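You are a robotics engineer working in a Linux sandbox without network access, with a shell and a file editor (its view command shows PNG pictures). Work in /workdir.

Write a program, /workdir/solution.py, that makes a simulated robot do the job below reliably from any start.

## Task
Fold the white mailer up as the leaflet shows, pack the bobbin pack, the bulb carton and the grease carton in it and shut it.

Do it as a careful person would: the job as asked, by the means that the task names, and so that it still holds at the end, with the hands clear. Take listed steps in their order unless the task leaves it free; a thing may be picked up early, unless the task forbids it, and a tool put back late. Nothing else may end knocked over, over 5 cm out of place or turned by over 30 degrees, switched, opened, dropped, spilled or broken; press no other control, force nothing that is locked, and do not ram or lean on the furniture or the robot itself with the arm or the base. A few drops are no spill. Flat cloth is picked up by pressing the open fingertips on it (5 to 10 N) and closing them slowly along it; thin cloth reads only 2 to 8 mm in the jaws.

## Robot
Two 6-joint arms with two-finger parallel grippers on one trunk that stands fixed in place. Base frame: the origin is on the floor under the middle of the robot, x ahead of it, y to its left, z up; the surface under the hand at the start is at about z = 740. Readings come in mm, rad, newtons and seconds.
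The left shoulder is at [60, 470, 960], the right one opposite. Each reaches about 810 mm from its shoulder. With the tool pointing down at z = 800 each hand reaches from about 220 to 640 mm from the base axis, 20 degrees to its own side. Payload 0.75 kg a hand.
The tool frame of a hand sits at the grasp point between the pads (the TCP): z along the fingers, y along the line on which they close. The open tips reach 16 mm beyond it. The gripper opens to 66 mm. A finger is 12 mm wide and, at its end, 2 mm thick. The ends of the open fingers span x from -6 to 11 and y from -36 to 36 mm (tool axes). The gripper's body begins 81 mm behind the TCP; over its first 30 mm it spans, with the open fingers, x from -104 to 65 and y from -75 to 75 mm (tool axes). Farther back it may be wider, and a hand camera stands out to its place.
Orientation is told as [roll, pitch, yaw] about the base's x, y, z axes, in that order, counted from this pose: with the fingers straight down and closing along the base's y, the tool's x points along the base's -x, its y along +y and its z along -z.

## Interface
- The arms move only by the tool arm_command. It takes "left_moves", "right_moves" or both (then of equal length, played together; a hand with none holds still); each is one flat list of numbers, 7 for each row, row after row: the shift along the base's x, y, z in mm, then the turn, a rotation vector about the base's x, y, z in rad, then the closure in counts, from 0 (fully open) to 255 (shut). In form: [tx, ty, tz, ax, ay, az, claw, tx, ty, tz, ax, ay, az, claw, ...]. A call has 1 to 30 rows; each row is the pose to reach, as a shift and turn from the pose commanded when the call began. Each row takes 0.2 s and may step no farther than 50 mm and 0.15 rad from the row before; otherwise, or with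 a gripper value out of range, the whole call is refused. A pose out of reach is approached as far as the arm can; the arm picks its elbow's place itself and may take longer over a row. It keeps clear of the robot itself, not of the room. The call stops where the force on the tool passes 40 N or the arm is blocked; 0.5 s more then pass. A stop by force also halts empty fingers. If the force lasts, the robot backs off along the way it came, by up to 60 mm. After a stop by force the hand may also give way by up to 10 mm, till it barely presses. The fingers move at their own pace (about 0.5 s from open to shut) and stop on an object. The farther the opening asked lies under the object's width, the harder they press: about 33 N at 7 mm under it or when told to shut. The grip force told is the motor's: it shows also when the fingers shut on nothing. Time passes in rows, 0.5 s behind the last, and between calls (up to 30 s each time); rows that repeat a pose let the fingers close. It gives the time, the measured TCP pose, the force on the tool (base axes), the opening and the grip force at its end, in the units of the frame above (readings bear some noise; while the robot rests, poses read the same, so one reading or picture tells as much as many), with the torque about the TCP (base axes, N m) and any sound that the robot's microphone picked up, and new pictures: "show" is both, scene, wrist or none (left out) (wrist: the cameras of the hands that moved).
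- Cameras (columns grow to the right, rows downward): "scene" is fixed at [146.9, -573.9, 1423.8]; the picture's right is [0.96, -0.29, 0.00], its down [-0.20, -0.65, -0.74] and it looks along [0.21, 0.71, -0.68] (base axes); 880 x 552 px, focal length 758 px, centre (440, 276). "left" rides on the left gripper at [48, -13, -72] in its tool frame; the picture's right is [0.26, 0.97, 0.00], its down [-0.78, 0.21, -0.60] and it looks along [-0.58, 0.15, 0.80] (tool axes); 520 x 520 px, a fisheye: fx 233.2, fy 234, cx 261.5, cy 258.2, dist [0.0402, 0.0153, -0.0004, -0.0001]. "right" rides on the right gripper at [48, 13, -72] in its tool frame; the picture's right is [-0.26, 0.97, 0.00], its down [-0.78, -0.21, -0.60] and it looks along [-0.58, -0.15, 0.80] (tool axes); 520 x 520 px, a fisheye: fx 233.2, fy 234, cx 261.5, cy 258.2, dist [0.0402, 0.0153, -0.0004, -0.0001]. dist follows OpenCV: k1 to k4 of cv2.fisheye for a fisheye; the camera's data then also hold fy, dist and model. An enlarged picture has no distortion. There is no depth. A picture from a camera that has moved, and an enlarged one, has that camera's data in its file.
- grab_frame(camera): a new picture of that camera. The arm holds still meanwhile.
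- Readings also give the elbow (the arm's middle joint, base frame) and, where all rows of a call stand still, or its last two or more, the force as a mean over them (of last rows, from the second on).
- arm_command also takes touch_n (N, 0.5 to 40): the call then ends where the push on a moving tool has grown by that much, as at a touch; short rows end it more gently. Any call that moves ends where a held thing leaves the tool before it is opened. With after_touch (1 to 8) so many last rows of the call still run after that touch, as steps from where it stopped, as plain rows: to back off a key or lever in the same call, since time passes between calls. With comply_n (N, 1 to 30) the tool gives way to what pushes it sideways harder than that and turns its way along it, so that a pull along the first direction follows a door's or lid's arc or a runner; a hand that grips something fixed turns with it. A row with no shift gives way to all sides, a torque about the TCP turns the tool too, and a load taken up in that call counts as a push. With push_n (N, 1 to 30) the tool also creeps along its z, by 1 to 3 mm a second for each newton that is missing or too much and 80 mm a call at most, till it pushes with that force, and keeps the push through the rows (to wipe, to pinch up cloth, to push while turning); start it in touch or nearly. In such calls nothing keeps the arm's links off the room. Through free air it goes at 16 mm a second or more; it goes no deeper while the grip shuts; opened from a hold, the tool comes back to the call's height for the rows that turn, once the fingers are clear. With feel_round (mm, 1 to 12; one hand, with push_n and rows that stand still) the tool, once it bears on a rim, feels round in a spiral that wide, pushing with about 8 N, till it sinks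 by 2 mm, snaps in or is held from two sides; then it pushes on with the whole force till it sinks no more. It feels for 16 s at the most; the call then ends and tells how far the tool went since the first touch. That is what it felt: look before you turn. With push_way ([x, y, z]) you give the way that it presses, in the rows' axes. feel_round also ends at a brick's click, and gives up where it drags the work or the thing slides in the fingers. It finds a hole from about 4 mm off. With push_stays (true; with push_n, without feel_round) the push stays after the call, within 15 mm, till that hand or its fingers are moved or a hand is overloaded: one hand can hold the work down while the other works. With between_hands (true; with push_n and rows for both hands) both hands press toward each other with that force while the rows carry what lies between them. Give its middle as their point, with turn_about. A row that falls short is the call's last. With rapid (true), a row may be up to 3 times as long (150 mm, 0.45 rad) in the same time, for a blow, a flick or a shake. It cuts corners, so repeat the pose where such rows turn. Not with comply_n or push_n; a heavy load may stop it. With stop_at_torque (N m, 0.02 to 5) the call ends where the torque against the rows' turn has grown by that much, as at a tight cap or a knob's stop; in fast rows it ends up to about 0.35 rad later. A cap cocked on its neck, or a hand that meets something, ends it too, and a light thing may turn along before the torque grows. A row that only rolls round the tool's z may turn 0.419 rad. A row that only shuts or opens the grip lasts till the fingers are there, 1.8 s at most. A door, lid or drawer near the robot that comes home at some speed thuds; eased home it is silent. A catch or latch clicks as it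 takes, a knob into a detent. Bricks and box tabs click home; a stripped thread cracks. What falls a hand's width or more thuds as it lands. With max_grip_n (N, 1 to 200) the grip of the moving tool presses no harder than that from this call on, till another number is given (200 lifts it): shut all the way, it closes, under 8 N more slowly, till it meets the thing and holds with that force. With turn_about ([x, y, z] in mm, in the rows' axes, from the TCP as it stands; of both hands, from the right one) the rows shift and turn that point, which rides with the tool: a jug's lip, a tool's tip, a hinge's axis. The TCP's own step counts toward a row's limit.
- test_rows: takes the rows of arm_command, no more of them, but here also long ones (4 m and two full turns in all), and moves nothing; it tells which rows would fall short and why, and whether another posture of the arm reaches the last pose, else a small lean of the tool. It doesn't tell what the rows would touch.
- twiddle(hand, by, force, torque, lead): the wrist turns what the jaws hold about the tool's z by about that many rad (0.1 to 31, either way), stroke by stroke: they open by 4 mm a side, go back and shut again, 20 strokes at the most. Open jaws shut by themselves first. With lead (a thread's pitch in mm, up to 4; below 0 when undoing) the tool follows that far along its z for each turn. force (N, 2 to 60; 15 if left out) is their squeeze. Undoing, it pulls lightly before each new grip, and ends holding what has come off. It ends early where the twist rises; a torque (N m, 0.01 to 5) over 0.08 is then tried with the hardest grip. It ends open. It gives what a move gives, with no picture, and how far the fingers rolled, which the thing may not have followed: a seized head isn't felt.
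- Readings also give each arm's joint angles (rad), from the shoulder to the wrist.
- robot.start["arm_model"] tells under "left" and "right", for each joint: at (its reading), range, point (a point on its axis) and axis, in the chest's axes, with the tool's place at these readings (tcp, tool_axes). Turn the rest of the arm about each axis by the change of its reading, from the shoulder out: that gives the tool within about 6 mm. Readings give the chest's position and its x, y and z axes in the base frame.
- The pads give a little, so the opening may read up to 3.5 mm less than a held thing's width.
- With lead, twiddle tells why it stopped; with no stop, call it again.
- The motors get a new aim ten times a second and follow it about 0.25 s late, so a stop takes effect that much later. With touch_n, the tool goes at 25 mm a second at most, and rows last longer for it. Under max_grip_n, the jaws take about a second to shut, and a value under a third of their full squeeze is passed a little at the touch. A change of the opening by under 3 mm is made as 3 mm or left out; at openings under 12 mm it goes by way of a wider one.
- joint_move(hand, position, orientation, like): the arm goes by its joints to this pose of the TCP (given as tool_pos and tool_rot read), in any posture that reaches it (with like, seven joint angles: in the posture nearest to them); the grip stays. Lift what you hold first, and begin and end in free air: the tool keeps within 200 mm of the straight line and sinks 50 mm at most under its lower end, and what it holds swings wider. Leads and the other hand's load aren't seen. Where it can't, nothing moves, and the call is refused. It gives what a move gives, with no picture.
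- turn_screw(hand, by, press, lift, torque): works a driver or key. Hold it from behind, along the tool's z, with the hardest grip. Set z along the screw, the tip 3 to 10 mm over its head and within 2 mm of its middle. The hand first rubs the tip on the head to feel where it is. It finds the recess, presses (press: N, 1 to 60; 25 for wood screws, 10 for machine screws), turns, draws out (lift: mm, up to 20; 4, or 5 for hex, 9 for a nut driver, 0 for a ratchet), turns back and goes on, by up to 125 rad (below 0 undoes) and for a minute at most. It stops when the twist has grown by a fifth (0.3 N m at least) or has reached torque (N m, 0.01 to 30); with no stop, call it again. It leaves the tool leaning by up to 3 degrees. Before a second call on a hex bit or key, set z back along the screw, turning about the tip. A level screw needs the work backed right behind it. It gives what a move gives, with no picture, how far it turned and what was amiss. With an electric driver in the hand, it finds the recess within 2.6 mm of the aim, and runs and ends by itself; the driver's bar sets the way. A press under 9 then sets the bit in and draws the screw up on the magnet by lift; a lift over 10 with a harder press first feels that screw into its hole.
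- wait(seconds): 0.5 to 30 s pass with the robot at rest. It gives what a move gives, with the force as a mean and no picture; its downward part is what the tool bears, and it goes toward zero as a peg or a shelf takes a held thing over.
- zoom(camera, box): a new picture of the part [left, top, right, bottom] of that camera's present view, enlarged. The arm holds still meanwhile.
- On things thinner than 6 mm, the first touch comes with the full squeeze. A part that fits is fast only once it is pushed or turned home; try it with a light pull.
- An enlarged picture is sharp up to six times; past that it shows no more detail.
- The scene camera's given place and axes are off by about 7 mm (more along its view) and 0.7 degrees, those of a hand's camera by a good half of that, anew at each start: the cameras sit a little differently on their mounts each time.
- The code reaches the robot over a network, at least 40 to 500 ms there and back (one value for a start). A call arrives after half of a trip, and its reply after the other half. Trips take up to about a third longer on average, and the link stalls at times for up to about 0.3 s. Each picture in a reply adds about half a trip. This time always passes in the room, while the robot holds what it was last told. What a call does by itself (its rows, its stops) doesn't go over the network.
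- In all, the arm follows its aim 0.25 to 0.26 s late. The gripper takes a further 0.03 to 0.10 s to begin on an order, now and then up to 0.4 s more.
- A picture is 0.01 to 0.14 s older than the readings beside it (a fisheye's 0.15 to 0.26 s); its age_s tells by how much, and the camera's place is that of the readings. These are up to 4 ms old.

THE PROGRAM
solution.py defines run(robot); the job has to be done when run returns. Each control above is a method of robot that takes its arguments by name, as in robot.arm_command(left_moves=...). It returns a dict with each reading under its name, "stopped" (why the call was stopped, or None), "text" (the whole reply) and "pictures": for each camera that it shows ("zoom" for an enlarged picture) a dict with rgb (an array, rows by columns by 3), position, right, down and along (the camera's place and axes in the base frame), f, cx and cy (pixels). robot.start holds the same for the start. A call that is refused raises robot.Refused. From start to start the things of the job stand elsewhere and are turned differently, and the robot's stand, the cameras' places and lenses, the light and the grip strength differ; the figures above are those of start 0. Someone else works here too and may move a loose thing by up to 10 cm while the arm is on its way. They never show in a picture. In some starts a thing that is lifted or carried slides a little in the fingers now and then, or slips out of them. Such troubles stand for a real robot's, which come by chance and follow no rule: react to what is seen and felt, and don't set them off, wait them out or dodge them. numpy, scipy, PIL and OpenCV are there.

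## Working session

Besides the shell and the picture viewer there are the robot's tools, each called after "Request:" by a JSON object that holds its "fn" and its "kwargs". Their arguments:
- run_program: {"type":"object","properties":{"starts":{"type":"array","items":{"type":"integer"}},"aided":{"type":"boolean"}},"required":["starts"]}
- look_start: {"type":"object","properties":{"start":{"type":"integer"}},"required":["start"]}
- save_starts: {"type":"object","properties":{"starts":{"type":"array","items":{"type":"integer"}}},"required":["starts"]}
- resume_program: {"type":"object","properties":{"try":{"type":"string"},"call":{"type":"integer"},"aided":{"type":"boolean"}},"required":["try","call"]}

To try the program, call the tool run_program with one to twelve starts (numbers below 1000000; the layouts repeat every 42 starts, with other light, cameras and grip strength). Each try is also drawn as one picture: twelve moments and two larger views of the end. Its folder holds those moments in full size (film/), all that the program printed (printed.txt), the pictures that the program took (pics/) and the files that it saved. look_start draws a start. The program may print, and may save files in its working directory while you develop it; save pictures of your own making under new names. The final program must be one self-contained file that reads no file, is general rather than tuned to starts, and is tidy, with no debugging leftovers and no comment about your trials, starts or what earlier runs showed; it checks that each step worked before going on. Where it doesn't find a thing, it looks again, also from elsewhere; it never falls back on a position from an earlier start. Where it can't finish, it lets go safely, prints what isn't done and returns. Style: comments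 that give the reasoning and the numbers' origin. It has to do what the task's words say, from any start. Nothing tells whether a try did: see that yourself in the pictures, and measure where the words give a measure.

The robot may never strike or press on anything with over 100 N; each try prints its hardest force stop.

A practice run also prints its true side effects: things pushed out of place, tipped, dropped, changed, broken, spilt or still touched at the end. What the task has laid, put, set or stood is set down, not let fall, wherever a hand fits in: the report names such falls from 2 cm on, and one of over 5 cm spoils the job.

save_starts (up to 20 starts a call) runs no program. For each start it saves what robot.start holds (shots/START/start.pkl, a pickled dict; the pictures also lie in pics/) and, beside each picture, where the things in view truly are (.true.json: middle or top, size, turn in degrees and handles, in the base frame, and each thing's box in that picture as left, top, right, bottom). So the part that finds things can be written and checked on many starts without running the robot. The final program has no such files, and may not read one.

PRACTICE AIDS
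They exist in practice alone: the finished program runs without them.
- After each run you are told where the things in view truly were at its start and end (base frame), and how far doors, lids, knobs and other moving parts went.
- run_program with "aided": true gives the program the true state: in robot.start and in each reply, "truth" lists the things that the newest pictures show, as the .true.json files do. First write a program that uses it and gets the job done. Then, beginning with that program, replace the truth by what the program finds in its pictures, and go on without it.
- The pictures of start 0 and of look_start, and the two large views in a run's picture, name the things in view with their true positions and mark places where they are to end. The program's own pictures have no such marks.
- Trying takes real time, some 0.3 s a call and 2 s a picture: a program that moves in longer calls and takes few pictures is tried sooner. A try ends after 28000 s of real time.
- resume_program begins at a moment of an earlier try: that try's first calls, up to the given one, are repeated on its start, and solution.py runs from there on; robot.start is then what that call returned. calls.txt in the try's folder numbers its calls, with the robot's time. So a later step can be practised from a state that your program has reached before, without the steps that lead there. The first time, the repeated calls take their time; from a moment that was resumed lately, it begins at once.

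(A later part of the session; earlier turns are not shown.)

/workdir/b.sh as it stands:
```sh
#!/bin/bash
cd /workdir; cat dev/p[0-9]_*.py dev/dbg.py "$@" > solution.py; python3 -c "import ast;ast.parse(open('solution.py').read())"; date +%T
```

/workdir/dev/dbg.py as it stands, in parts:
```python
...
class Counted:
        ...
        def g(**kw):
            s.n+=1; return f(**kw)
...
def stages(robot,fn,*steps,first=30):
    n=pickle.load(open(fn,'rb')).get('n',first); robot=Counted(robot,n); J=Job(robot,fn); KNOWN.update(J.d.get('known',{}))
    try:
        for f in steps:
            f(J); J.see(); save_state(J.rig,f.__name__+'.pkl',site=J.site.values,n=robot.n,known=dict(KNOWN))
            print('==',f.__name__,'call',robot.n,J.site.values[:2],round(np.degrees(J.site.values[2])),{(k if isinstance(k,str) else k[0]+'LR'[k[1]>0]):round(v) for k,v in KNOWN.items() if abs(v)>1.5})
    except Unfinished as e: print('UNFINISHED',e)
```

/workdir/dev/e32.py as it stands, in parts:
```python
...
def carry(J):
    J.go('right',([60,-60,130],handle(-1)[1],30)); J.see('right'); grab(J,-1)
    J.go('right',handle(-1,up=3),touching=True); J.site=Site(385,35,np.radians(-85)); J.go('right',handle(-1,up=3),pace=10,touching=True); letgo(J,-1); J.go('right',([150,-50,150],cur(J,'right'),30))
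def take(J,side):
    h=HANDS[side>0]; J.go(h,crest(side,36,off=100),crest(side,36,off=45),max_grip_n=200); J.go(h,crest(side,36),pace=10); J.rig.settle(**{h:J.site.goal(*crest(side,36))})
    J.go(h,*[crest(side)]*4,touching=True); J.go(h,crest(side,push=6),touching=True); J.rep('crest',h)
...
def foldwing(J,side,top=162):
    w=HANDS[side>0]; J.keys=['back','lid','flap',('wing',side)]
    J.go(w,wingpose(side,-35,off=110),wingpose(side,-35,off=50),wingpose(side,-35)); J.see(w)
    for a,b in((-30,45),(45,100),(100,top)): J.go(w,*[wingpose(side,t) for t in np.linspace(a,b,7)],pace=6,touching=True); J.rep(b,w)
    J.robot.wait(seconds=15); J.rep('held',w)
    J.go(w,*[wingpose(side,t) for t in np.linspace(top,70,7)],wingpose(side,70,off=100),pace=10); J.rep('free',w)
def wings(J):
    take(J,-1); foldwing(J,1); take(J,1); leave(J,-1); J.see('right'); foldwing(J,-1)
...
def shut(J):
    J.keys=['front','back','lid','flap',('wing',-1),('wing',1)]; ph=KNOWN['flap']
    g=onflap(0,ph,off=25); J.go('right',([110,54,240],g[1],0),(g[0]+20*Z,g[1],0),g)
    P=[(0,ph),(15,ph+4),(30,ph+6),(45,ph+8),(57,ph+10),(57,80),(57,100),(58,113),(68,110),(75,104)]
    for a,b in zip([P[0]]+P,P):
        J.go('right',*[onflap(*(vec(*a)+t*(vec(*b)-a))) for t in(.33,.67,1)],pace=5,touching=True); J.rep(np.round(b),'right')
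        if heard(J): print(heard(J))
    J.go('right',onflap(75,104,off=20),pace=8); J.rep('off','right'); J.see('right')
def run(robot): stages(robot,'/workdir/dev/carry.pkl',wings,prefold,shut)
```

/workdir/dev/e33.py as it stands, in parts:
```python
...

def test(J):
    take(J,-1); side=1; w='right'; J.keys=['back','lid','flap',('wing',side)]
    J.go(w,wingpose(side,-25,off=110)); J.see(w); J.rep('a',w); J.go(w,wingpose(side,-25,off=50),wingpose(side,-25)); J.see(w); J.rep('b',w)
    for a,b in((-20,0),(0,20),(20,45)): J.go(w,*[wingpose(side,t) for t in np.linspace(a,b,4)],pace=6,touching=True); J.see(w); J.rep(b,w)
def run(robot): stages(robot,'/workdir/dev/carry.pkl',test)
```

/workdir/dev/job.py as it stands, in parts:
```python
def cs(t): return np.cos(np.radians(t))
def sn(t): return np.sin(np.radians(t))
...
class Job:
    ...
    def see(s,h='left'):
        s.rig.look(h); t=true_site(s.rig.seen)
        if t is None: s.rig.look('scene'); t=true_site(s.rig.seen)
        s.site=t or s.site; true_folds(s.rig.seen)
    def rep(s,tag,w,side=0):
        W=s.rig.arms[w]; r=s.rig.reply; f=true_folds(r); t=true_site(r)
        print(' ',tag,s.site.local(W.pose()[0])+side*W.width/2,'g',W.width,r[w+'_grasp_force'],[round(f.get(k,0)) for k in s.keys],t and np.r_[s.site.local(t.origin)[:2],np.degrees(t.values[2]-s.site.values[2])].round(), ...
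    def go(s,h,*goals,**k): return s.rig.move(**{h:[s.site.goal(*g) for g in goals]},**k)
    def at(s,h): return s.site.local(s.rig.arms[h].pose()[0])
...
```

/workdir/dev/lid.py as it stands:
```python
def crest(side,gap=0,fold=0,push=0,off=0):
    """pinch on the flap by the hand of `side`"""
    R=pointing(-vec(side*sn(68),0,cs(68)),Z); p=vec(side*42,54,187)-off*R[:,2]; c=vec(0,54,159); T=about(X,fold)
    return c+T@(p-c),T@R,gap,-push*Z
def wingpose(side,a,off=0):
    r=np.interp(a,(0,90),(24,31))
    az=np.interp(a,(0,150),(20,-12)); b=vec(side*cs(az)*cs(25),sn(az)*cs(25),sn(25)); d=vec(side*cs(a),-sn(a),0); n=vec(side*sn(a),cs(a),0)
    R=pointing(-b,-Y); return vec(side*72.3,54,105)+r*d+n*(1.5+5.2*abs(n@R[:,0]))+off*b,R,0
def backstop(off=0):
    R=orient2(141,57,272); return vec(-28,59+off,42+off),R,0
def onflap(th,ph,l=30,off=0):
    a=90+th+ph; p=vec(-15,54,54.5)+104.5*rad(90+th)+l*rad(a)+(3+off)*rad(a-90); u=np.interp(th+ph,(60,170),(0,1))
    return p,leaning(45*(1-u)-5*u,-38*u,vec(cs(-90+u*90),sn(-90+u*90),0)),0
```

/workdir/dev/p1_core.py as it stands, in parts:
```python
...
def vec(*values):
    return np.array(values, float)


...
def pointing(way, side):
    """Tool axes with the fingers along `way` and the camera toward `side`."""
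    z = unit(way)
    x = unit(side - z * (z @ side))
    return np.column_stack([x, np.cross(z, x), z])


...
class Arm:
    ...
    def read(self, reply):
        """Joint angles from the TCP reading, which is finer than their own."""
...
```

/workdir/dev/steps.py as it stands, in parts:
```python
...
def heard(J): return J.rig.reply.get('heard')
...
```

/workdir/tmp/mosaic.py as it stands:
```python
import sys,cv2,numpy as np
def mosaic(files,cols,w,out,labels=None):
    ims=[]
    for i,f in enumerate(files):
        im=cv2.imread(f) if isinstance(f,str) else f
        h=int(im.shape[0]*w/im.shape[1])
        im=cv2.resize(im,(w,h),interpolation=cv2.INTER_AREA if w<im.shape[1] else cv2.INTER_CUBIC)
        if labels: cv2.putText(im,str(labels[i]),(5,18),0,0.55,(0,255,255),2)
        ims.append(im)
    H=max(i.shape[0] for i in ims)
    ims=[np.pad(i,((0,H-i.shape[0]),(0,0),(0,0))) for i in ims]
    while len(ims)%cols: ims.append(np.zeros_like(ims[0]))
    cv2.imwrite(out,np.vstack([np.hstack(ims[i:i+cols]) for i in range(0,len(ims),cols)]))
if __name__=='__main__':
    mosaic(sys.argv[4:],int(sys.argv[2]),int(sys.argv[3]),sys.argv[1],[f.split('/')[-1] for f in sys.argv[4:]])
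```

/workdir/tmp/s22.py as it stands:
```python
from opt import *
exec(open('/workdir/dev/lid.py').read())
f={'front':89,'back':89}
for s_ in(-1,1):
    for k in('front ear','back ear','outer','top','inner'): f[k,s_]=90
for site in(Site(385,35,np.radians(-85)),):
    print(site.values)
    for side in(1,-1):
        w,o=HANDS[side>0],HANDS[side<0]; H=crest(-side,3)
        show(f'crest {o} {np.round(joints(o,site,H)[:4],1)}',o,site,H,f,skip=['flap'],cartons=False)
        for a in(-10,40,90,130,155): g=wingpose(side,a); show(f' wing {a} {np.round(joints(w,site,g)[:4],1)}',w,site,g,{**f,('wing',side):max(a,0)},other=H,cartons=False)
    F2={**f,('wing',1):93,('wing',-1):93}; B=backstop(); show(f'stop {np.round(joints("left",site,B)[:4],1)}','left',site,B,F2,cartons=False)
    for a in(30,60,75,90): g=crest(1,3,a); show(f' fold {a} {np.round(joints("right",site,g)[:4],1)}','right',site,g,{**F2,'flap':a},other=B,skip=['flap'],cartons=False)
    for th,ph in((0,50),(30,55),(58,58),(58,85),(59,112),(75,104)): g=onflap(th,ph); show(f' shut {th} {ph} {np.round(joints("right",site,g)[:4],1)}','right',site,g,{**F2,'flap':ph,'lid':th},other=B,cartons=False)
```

Request:
{"fn": "resume_program", "kwargs": {"try": "069_start39", "call": 350, "aided": true}}

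```text
start 39: the program ran to its end; ended at 945 s after 57 calls; force stops 0; side effects: none; picture: runs/073_start39/film.png
truly, at the start (base frame, mm): white mailer middle [320.0, 115.0, 741.0], turned -90.0 degrees; bobbin pack middle [511.0, -94.0, 748.0], turned -104.0 degrees; white mailer inside top [324.0, 115.0, 743.0], turned -90.0 degrees; bulb carton middle [423.0, -125.0, 753.0], turned 169.0 degrees; grease carton middle [324.0, -195.0, 750.0], turned -52.0 degrees; white mailer left back ear middle [399.0, 219.0, 741.0], turned to 0.0 degrees (shut 90.0, open 0.0); white mailer back wall middle [400.0, 115.0, 741.0], turned to -0.0 degrees (shut 90.0, open 0.0); white mailer left outer wall middle [319.0, 225.0, 741.0], turned to -0.0 degrees (shut 90.0, open 0.0); white mailer left lid wing middle [480.0, 207.0, 741.0], turned to 0.0 degrees (shut 90.0, open 0.0); white mailer left wall top middle [319.0, 255.0, 741.0], turned to 0.0 degrees (shut 90.0, open 0.0); white mailer lid middle [479.0, 115.0, 741.0], turned to -0.0 degrees (shut 90.0, open 0.0); white mailer left inner wall middle [319.0, 284.0, 741.0], turned to 0.0 degrees (shut 90.0, open 0.0); white mailer left front ear middle [240.0, 218.0, 741.0], turned to -0.0 degrees (shut 90.0, open 0.0); white mailer front wall middle [239.0, 115.0, 741.0], turned to -0.0 degrees (shut 90.0, open 0.0); white mailer right back ear middle [399.0, 12.0, 741.0], turned to 0.0 degrees (shut 90.0, open 0.0); white mailer right lid wing middle [480.0, 24.0, 741.0], turned to 0.0 degrees (shut 90.0, open 0.0)
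truly, at the end (base frame, mm): white mailer middle [367.0, 38.0, 741.0], turned -86.0 degrees; bobbin pack middle [371.0, 36.0, 751.0], turned -85.0 degrees; bulb carton middle [378.0, -9.0, 756.0], turned 91.0 degrees; grease carton middle [365.0, 84.0, 753.0], turned 94.0 degrees; white mailer front wall middle [313.0, 35.0, 768.0], turned to 89.7 degrees (shut 90.0, open 0.0); white mailer back wall middle [421.0, 42.0, 768.0], turned to 91.0 degrees (shut 90.0, open 0.0); white mailer lid middle [415.0, 41.0, 847.0], turned to 4.6 degrees (shut 90.0, open 0.0); white mailer left lid wing middle [392.0, 110.0, 846.0], turned to 97.9 degrees (shut 90.0, open 0.0); white mailer left back ear middle [392.0, 120.0, 766.0], turned to 89.5 degrees (shut 90.0, open 0.0); white mailer left wall top middle [362.0, 119.0, 795.0], turned to 87.8 degrees (shut 90.0, open 0.0); white mailer left inner wall middle [363.0, 115.0, 769.0], turned to 91.4 degrees (shut 90.0, open 0.0); white mailer left outer wall middle [362.0, 122.0, 768.0], turned to 89.5 degrees (shut 90.0, open 0.0); white mailer right front ear middle [342.0, -43.0, 767.0], turned to 89.5 degrees (shut 90.0, open 0.0); white mailer right wall top middle [372.0, -42.0, 795.0], turned to 86.5 degrees (shut 90.0, open 0.0); white mailer right inner wall middle [372.0, -38.0, 769.0], turned to 92.8 degrees (shut 90.0, open 0.0); white mailer right outer wall middle [372.0, -45.0, 768.0], turned to 89.5 degrees (shut 90.0, open 0.0)
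truly, parts that move: white mailer left back ear turns from 90 (shut) to 0 (open) degrees: 0 at the start, 0 to 89.5 on the way, 89.5 at the end; white mailer back wall turns from 90 (shut) to 0 (open) degrees: -0 at the start, -0 to 91.5 on the way, 91 at the end; white mailer left outer wall turns from 90 (shut) to 0 (open) degrees: -0 at the start, -0 to 89.5 on the way, 89.5 at the end; white mailer left lid wing turns from 90 (shut) to 0 (open) degrees: 0 at the start, 0 to 163.6 on the way, 97.9 at the end; white mailer left wall top turns from 90 (shut) to 0 (open) degrees: 0 at the start, 0 to 87.9 on the way, 87.8 at the end; white mailer lid turns from 90 (shut) to 0 (open) degrees: -0 at the start, -1.1 to 17.7 on the way, 4.6 at the end; white mailer left inner wall turns from 90 (shut) to 0 (open) degrees: 0 at the start, 0 to 91.4 on the way, 91.4 at the end; white mailer left front ear turns from 90 (shut) to 0 (open) degrees: -0 at the start, -0 to 89.5 on the way, 89.5 at the end
[90, 0, 0, 69] [-0. -1. -1.] 
  162 [ 62.2  51.9 100. ] g 0.0 26.2 [90, 0, 2, 105] [-3.  2.  1.] 
  held [ 62.2  51.9 100. ] g 0.0 26.2 [90, 0, 2, 105] [-3.  2.  1.] 
  free [175.9  38.4 148.1] g 0.0 26.0 [90, -1, 2, 62] [-3.  4.  1.] 
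  crest [ 43.2  56.7 187.5] g 1.9 33.2 [90, 0, 0, 62] [-2.  2.  0.] 
  45 [-98.5  42.8 102.8] g 0.0 24.8 [90, 0, 0, 37] [-1.  0.  0.] 
  100 [-74.5  27.4 100.3] g 0.0 25.0 [90, 1, 0, 92] [-1.  0.  0.] 
  162 [-43.3  37.5 101.3] g 0.0 25.8 [90, 1, 0, 160] [-1.  1. -1.] 
  held [-43.3  37.5 101.3] g 0.0 25.8 [90, 1, 0, 160] [-1.  1. -1.] 
  free [-175.1   37.4  144.4] g 0.0 26.2 [90, 1, 0, 98] [-1.  1. -1.] 
== wings call 379 [385.  36.] -87 {'front': 90, 'back': 90, 'front earL': 90, 'back earL': 90, 'outerL': 90, 'topL': 88, 'innerL': 91, 'back earR': 90, 'outerR': 90, 'topR': 86, 'innerR': 93, 'wingL': 98, 'wingR': 62, 'front earR': 90}
  fold [ 39.4  20.8 161.2] g 1.9 32.7 [90, 3, 84, 98, 62] [-5. -1.  0.] 
  back [ 41.9  32.3 178.8] g 1.9 33.2 [90, 0, 48, 98, 62] [-3. -1.  0.] 
  free [143.6   1.7 205.8] g 35.8 0.1 [90, 0, 48, 98, 62] [-2. -1.  0.] 
== prefold call 393 [384.  38.] -87 {'front': 90, 'back': 90, 'front earL': 90, 'back earL': 90, 'outerL': 90, 'topL': 88, 'innerL': 91, 'back earR': 90, 'outerR': 90, 'topR': 86, 'innerR': 93, 'flap': 48, 'wingL': 98, 'wingR': 62, 'front earR': 90}
  [ 0. 48.] [-15.2  36.2 183.1] g 0.0 25.8 [90, 90, 0, 48, 98, 62] [0. 0. 0.] 
  [15. 52.] [-15.3   4.3 174.5] g 0.0 25.8 [90, 91, 9, 58, 98, 62] [0. 0. 0.] 
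  [30. 54.] [-15.5 -22.8 157.8] g 0.0 25.9 [90, 92, 18, 70, 98, 62] [-0. -2.  0.] 
  [45. 56.] [-16.2 -49.  126.1] g 0.0 25.9 [90, 91, 4, 49, 98, 62] [-0. -2.  0.] 
  [57. 58.] [-15.  -60.  102.9] g 0.0 25.6 [90, 91, 4, 49, 98, 62] [-0. -2.  0.] 
  [57 80] [-16.1 -55.6  91.8] g 0.0 25.7 [90, 91, 4, 49, 98, 62] [-0. -2.  0.] 
  [ 57 100] [-14.6 -47.5  86. ] g 0.0 25.9 [90, 91, 4, 49, 98, 62] [-0. -2.  0.] 
  [ 58 113] [-15.1 -41.5  81.5] g 0.0 26.3 [90, 91, 4, 49, 98, 62] [-0. -2.  0.] 
  [ 68 110] [-15.  -45.9  64.3] g 0.0 25.3 [90, 91, 4, 49, 98, 62] [-0. -2.  0.] 
  [ 75 104] [-15.3 -48.7  52.8] g 0.0 25.8 [90, 91, 4, 49, 98, 62] [-0. -2.  0.] 
  off [-15.5 -66.6  55.4] g 0.0 25.5 [90, 91, 5, 49, 98, 62] [ -1. -17.   1.] 
== shut call 407 [367.  38.] -86 {'front': 90, 'back': 91, 'front earL': 90, 'back earL': 90, 'outerL': 90, 'topL': 88, 'innerL': 91, 'back earR': 90, 'outerR': 90, 'topR': 86, 'innerR': 93, 'lid': 5, 'flap': 49, 'wingL': 98, 'wingR': 62, 'front earR': 90}
```

```bash
cd /workdir && head -4 runs/073_start39/printed.txt | cut -c1-200; python3 - <<'EOF'
s=open('dev/e32.py').read()
s=s[:s.index('def run')]
s+='''
def test(J):
    take(J,-1); side=1; w='right'; J.keys=['back','lid','flap',('wing',side)]; W=J.rig.arms[w]
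    J.go(w,wingpose(side,-35,off=110),wingpose(side,-35,off=50),wingpose(side,-35)); J.see(w); J.rep('a',w); print(W.force,J.rig.arms['left'].force)
    for a,b in((-30,15),(15,45),(45,75),(75,110),(110,160)):
        J.go(w,*[wingpose(side,t) for t in np.linspace(a,b,4)],pace=6,touching=True); J.rep(b,w); print(wingpose(side,b)[0],W.force,J.rig.arms['left'].force,((W.aim-W.q)*1000).round()); J.see(w)
    J.robot.zoom(camera='right',box=[130,60,390,320])
def run(robot): stages(robot,'/workdir/dev/carry.pkl',test)
'''
open('dev/e33.py','w').write(s)
EOF
./b.sh dev/job.py dev/steps.py dev/lid.py dev/e33.py
```

```text
  crest [-43.3  54.7 186. ] g 1.9 33.1 [] [-2.  0.  0.] 
  45 [103.8  49.4 107.3] g 0.0 25.4 [90, 0, 0, 17] [-0. -1. -1.] 
  100 [ 79.4  34.5 104.8] g 0.0 25.7 [90, 0, 0, 69] [-0. -1. -1.] 
  162 [ 62.2  51.9 100. ] g 0.0 26.2 [90, 0, 2, 105] [-3.  2.  1.] 
03:47:16
```

Request:
{"fn": "resume_program", "kwargs": {"try": "069_start39", "call": 350, "aided": true}}

```text
start 39: the program ran to its end; ended at 808 s after 21 calls; force stops 0; side effects: parcel flap is still touched; parcel right dust is still touched; picture: runs/074_start39/film.png
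truly, at the start (base frame, mm): white mailer middle [320.0, 115.0, 741.0], turned -90.0 degrees; bobbin pack middle [511.0, -94.0, 748.0], turned -104.0 degrees; white mailer inside top [324.0, 115.0, 743.0], turned -90.0 degrees; bulb carton middle [423.0, -125.0, 753.0], turned 169.0 degrees; grease carton middle [324.0, -195.0, 750.0], turned -52.0 degrees; white mailer left back ear middle [399.0, 219.0, 741.0], turned to 0.0 degrees (shut 90.0, open 0.0); white mailer back wall middle [400.0, 115.0, 741.0], turned to -0.0 degrees (shut 90.0, open 0.0); white mailer left outer wall middle [319.0, 225.0, 741.0], turned to -0.0 degrees (shut 90.0, open 0.0); white mailer left lid wing middle [480.0, 207.0, 741.0], turned to 0.0 degrees (shut 90.0, open 0.0); white mailer left wall top middle [319.0, 255.0, 741.0], turned to 0.0 degrees (shut 90.0, open 0.0); white mailer lid middle [479.0, 115.0, 741.0], turned to -0.0 degrees (shut 90.0, open 0.0); white mailer left inner wall middle [319.0, 284.0, 741.0], turned to 0.0 degrees (shut 90.0, open 0.0); white mailer left front ear middle [240.0, 218.0, 741.0], turned to -0.0 degrees (shut 90.0, open 0.0); white mailer front wall middle [239.0, 115.0, 741.0], turned to -0.0 degrees (shut 90.0, open 0.0); white mailer right back ear middle [399.0, 12.0, 741.0], turned to 0.0 degrees (shut 90.0, open 0.0); white mailer right lid wing middle [480.0, 24.0, 741.0], turned to 0.0 degrees (shut 90.0, open 0.0)
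truly, at the end (base frame, mm): white mailer middle [383.0, 33.0, 742.0], turned -85.0 degrees; bobbin pack middle [387.0, 30.0, 752.0], turned -84.0 degrees; white mailer inside top [387.0, 33.0, 744.0], turned -85.0 degrees; bulb carton middle [395.0, -15.0, 757.0], turned 93.0 degrees; grease carton middle [380.0, 78.0, 754.0], turned 96.0 degrees; white mailer right lid wing middle [431.0, -21.0, 848.0], turned to 139.8 degrees (shut 90.0, open 0.0); white mailer tuck flap middle [439.0, 38.0, 922.0], turned to 0.5 degrees (shut 90.0, open 0.0); white mailer right wall top middle [391.0, -47.0, 796.0], turned to 86.6 degrees (shut 90.0, open 0.0); white mailer lid middle [438.0, 38.0, 847.0], turned to 0.4 degrees (shut 90.0, open 0.0); white mailer right inner wall middle [391.0, -43.0, 770.0], turned to 92.6 degrees (shut 90.0, open 0.0); white mailer right outer wall middle [391.0, -51.0, 769.0], turned to 89.5 degrees (shut 90.0, open 0.0); white mailer left lid wing middle [428.0, 128.0, 848.0], turned to 5.4 degrees (shut 90.0, open 0.0); white mailer right front ear middle [360.0, -50.0, 768.0], turned to 89.5 degrees (shut 90.0, open 0.0); white mailer back wall middle [437.0, 38.0, 768.0], turned to 90.0 degrees (shut 90.0, open 0.0); white mailer front wall middle [330.0, 28.0, 770.0], turned to 89.4 degrees (shut 90.0, open 0.0); white mailer left wall top middle [377.0, 113.0, 796.0], turned to 87.9 degrees (shut 90.0, open 0.0)
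truly, parts that move: white mailer left back ear turns from 90 (shut) to 0 (open) degrees: 0 at the start, 0 to 89.5 on the way, 89.5 at the end; white mailer back wall turns from 90 (shut) to 0 (open) degrees: -0 at the start, -0 to 90 on the way, 90 at the end; white mailer left outer wall turns from 90 (shut) to 0 (open) degrees: -0 at the start, -0 to 89.5 on the way, 89.5 at the end; white mailer left lid wing turns from 90 (shut) to 0 (open) degrees: 0 at the start, 0 to 5.4 on the way, 5.4 at the end; white mailer left wall top turns from 90 (shut) to 0 (open) degrees: 0 at the start, 0 to 87.9 on the way, 87.9 at the end; white mailer lid turns from 90 (shut) to 0 (open) degrees: -0 at the start, -0 to 0.4 on the way, 0.4 at the end; white mailer left inner wall turns from 90 (shut) to 0 (open) degrees: 0 at the start, 0 to 91.3 on the way, 91.3 at the end; white mailer left front ear turns from 90 (shut) to 0 (open) degrees: -0 at the start, -0 to 89.5 on the way, 89.5 at the end
  crest [-42.   54.7 186.3] g 1.9 32.9 [] [0. 0. 0.] 
  a [ 86.2  70.3 104.3] g 0.0 25.9 [90, 0, 0, 0] [0. 0. 0.] 
[-10.6  -6.    4.5] [ 3.2 -0.1  7. ]
  15 [100.   57.5 106.3] g 0.0 25.3 [90, 0, 0, 10] [-0. -1.  0.] 
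[ 98.2  53.3 105. ] [12.5  5.7 -4.7] [ 2.2 -0.1  7.3] [ 5. -0. 10.  6.  1. -7.]
  45 [103.   48.9 107.6] g 0.0 25.7 [90, 0, 0, 19] [-1. -1. -1.] 
[ 95.   37.8 105. ] [11.6  3.4 -5.3] [2.3 0.4 7.7] [22.  2.  8.  3.  4. -2.]
  75 [ 91.3  36.6 105.6] g 0.0 25.8 [90, 0, 0, 50] [0. 0. 0.] 
[ 82.5  25.8 105. ] [10.5  2.4 -5.5] [ 2.5 -0.2  6.4] [23.  3.  3.  7.  7. -8.]
  110 [ 71.2  31.7 104.3] g 0.0 25.7 [90, 0, 0, 87] [0. 0. 0.] 
[ 64.5  23.8 105. ] [ 8.6  3.5 -5.5] [ 2.3 -0.3  7.1] [18. -2.  3.  4.  1.  2.]
  160 [ 45.4  38.3 103.5] g 0.0 25.9 [90, 0, 0, 139] [-1.  3.  2.] 
[ 45.2  37.8 105. ] [-8.  -7.8  5.4] [2.5 1.1 7.3] [ 1. -3.  5. 11.  3. -4.]
== test call 371 [383.  33.] -85 {'front': 89, 'back': 90, 'front earL': 90, 'back earL': 90, 'outerL': 90, 'topL': 88, 'innerL': 91, 'back earR': 90, 'outerR': 90, 'topR': 87, 'innerR': 93, 'wingL': 5, 'wingR': 140, 'front earR': 90}
```

```bash
cd /workdir && python3 tmp/mosaic.py tmp/m.png 4 420 $(ls runs/074_start39/pics/*right.png | tail -6) $(ls runs/074_start39/pics/*zoom*.png | tail -1)  $(ls runs/074_start39/pics/*left.png | tail -1)
```

```text
(no output)
```

View /workdir/tmp/m.png

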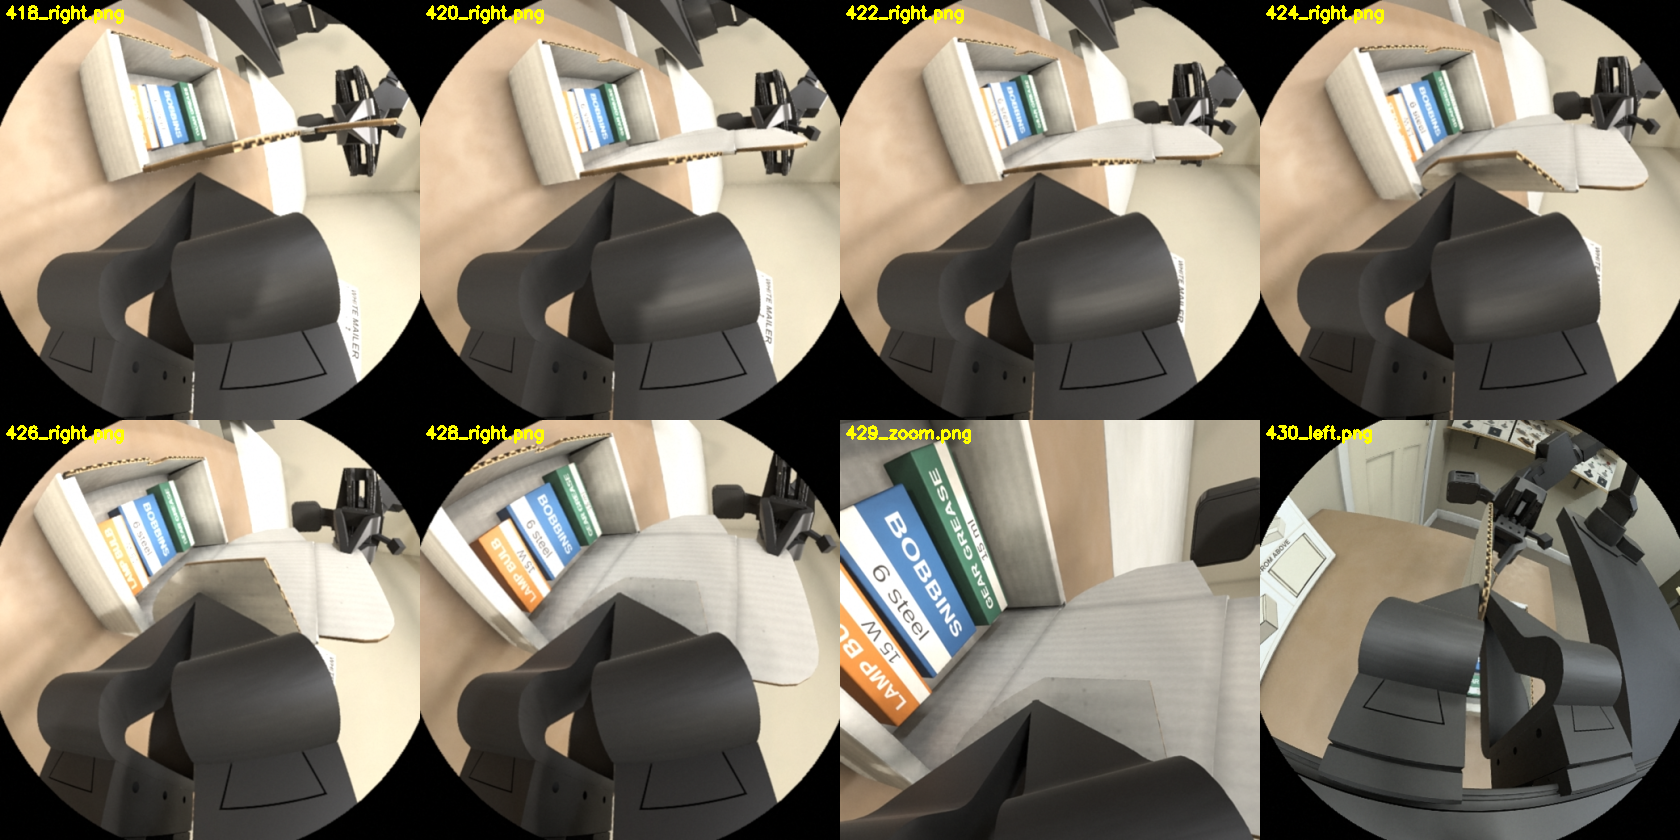

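```bash
cd /workdir && python3 - <<'EOF'
s=open('dev/lid.py').read()
a=s.index('def wingpose'); b=s.index('def backstop')
s=s[:a]+'''def wingpose(side,a,off=0):
    r=np.interp(a,(0,70),(26,33)); az=np.interp(a,(0,120),(32,0)); b=vec(side*cs(az)*cs(25),sn(az)*cs(25),sn(25)); d=vec(side*cs(a),-sn(a),0); n=vec(side*sn(a),cs(a),0)
    R=pointing(-b,Z); p=vec(side*72.3,54,107)+r*d+1.5*n; gap=min(46,55.5-p[1]+np.interp(a,(100,135),(12,0))) if a>60 else 46
    return p+gap/2*R[:,1]*np.sign(R[1,1])+off*b,R,gap,-n*np.interp(a,(-10,10,110,140),(0,4,4,0))*(off==0)
def sweep(J,h,G,chunk=2,pace=6,most=14,tell=False):
    bias=np.zeros(3)
    for k in range(0,len(G),chunk):
        J.go(h,*[(g[0]+bias,*g[1:]) for g in G[k:k+chunk]],pace=pace,touching=True); miss=G[k:k+chunk][-1][0]-J.at(h)
        bias+=.7*miss; bias*=min(1,most/np.linalg.norm(bias))
        if tell: J.rep(f'{k} {miss} {bias}',h)
'''+s[b:]
open('dev/lid.py','w').write(s)
s=open('dev/e32.py').read()
a=s.index("    for a,b in((-30,45)"); b=s.index("def wings")
s=s[:a]+'''    sweep(J,w,[wingpose(side,t) for t in np.linspace(-20,top,18)],chunk=3,tell=True)
    J.robot.wait(seconds=15); J.rep('held',w)
    J.go(w,*[wingpose(side,t)[:3] for t in np.linspace(top,75,7)],wingpose(side,75,off=100),pace=10); J.rep('free',w)
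'''+s[b:]
s=s.replace("top=162","top=152")
s=s.replace("""    for a,b in zip([P[0]]+P,P):
        J.go('right',*[onflap(*(vec(*a)+t*(vec(*b)-a))) for t in(.33,.67,1)],pace=5,touching=True); J.rep(np.round(b),'right')
        if heard(J): print(heard(J))
""","""    sweep(J,'right',[onflap(*(vec(*a)+t*(vec(*b)-a)),l=27) for a,b in zip([P[0]]+P,P) for t in(.33,.67,1)],chunk=3,pace=5,tell=True)
""").replace("onflap(75,104,off=20)","onflap(75,104,l=27,off=20)")
open('dev/e32.py','w').write(s)
EOF
./b.sh dev/job.py dev/steps.py dev/lid.py dev/e32.py; sed -i 's/g=wingpose(side,a);/g=wingpose(side,a)[:3];/' tmp/s22.py; cd tmp; python3 s22.py | head -13
```

```text
03:49:52
[385.   35.   -1.5]
crest left [406.6  -1.6   0.9  -0.9] 22 
 wing -10 [595.2   1.1   1.6   1.3] -5 reach:595 | f-@21-(wing, 1):2
 wing 40 [537.3   1.2   1.3   1.1] 3 f-@15-(wing, 1):4
 wing 90 [486.9   1.4   1.1   1. ] 10 f-@15-(wing, 1):10 | f+@15-lid:13
 wing 130 [468.9   1.6   0.9   0.9] -1 f+@27-lid:2 | f+@24-(wing, 1):2
 wing 155 [477.4   1.5   0.9   1. ] -3 f+@36-lid:1 | f+@36-(wing, 1):1 | f+@54-flap:16
crest right [483.4   1.5   1.    1.1] 22 
 wing -10 [514.7  -1.1   1.4  -1. ] -0 f+@21-(wing, -1):2
 wing 40 [457.   -1.3   1.2  -0.9] 3 f+@15-(wing, -1):4
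 wing 90 [408.1  -1.6   1.   -0.8] 10 f+@15-(wing, -1):10 | f-@15-lid:13
 wing 130 [391.9  -1.8   0.9  -0.7] -1 f-@27-lid:2 | f-@24-(wing, -1):2
 wing 155 [400.8  -1.8   0.9  -0.7] -3 f-@36-lid:1 | f-@36-(wing, -1):1 | f-@54-flap:16
```

Request:
{"fn": "resume_program", "kwargs": {"try": "069_start39", "call": 350, "aided": true}}

```text
start 39: the program ran to its end; ended at 788 s after 6 calls; force stops 0; side effects: parcel flap is still touched; picture: runs/075_start39/film.png
truly, at the start (base frame, mm): white mailer middle [320.0, 115.0, 741.0], turned -90.0 degrees; bobbin pack middle [511.0, -94.0, 748.0], turned -104.0 degrees; white mailer inside top [324.0, 115.0, 743.0], turned -90.0 degrees; bulb carton middle [423.0, -125.0, 753.0], turned 169.0 degrees; grease carton middle [324.0, -195.0, 750.0], turned -52.0 degrees; white mailer left back ear middle [399.0, 219.0, 741.0], turned to 0.0 degrees (shut 90.0, open 0.0); white mailer back wall middle [400.0, 115.0, 741.0], turned to -0.0 degrees (shut 90.0, open 0.0); white mailer left outer wall middle [319.0, 225.0, 741.0], turned to -0.0 degrees (shut 90.0, open 0.0); white mailer left lid wing middle [480.0, 207.0, 741.0], turned to 0.0 degrees (shut 90.0, open 0.0); white mailer left wall top middle [319.0, 255.0, 741.0], turned to 0.0 degrees (shut 90.0, open 0.0); white mailer lid middle [479.0, 115.0, 741.0], turned to -0.0 degrees (shut 90.0, open 0.0); white mailer left inner wall middle [319.0, 284.0, 741.0], turned to 0.0 degrees (shut 90.0, open 0.0); white mailer left front ear middle [240.0, 218.0, 741.0], turned to -0.0 degrees (shut 90.0, open 0.0); white mailer front wall middle [239.0, 115.0, 741.0], turned to -0.0 degrees (shut 90.0, open 0.0); white mailer right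 back ear middle [399.0, 12.0, 741.0], turned to 0.0 degrees (shut 90.0, open 0.0); white mailer right lid wing middle [480.0, 24.0, 741.0], turned to 0.0 degrees (shut 90.0, open 0.0)
truly, at the end (base frame, mm): white mailer middle [382.0, 31.0, 742.0], turned -86.0 degrees; bobbin pack middle [386.0, 29.0, 752.0], turned -85.0 degrees; white mailer inside top [386.0, 32.0, 743.0], turned -86.0 degrees; bulb carton middle [393.0, -17.0, 756.0], turned 92.0 degrees; grease carton middle [379.0, 76.0, 753.0], turned 95.0 degrees; white mailer tuck flap middle [437.0, 35.0, 922.0], turned to 0.3 degrees (shut 90.0, open 0.0); white mailer left lid wing middle [428.0, 126.0, 848.0], turned to 5.4 degrees (shut 90.0, open 0.0); white mailer lid middle [437.0, 35.0, 847.0], turned to 0.1 degrees (shut 90.0, open 0.0); white mailer right lid wing middle [443.0, -56.0, 848.0], turned to 0.1 degrees (shut 90.0, open 0.0); white mailer right wall top middle [388.0, -49.0, 795.0], turned to 86.6 degrees (shut 90.0, open 0.0); white mailer left wall top middle [376.0, 111.0, 795.0], turned to 87.9 degrees (shut 90.0, open 0.0); white mailer right outer wall middle [388.0, -52.0, 768.0], turned to 89.5 degrees (shut 90.0, open 0.0); white mailer right inner wall middle [387.0, -45.0, 769.0], turned to 92.6 degrees (shut 90.0, open 0.0); white mailer left back ear middle [407.0, 113.0, 767.0], turned to 89.5 degrees (shut 90.0, open 0.0); white mailer back wall middle [436.0, 35.0, 768.0], turned to 89.5 degrees (shut 90.0, open 0.0); white mailer left inner wall middle [376.0, 107.0, 769.0], turned to 91.3 degrees (shut 90.0, open 0.0)
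truly, parts that move: white mailer left back ear turns from 90 (shut) to 0 (open) degrees: 0 at the start, 0 to 89.5 on the way, 89.5 at the end; white mailer back wall turns from 90 (shut) to 0 (open) degrees: -0 at the start, -0 to 89.5 on the way, 89.5 at the end; white mailer left outer wall turns from 90 (shut) to 0 (open) degrees: -0 at the start, -0 to 89.5 on the way, 89.5 at the end; white mailer left lid wing turns from 90 (shut) to 0 (open) degrees: 0 at the start, 0 to 5.4 on the way, 5.4 at the end; white mailer left wall top turns from 90 (shut) to 0 (open) degrees: 0 at the start, 0 to 87.9 on the way, 87.9 at the end; white mailer lid turns from 90 (shut) to 0 (open) degrees: -0 at the start, -0 to 0.3 on the way, 0.1 at the end; white mailer left inner wall turns from 90 (shut) to 0 (open) degrees: 0 at the start, 0 to 91.3 on the way, 91.3 at the end; white mailer left front ear turns from 90 (shut) to 0 (open) degrees: -0 at the start, -0 to 89.5 on the way, 89.5 at the end
  crest [-41.6  55.1 186.7] g 1.9 32.9 [] [0. 0. 0.] 
UNFINISHED the right arm cannot reach [ 651. -283.  983.]
```

```bash
cd /workdir && head -14 runs/075_start39/printed.txt | cut -c1-200
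```

```text
  crest [-41.6  55.1 186.7] g 1.9 32.9 [] [0. 0. 0.] 
UNFINISHED the right arm cannot reach [ 651. -283.  983.]
```

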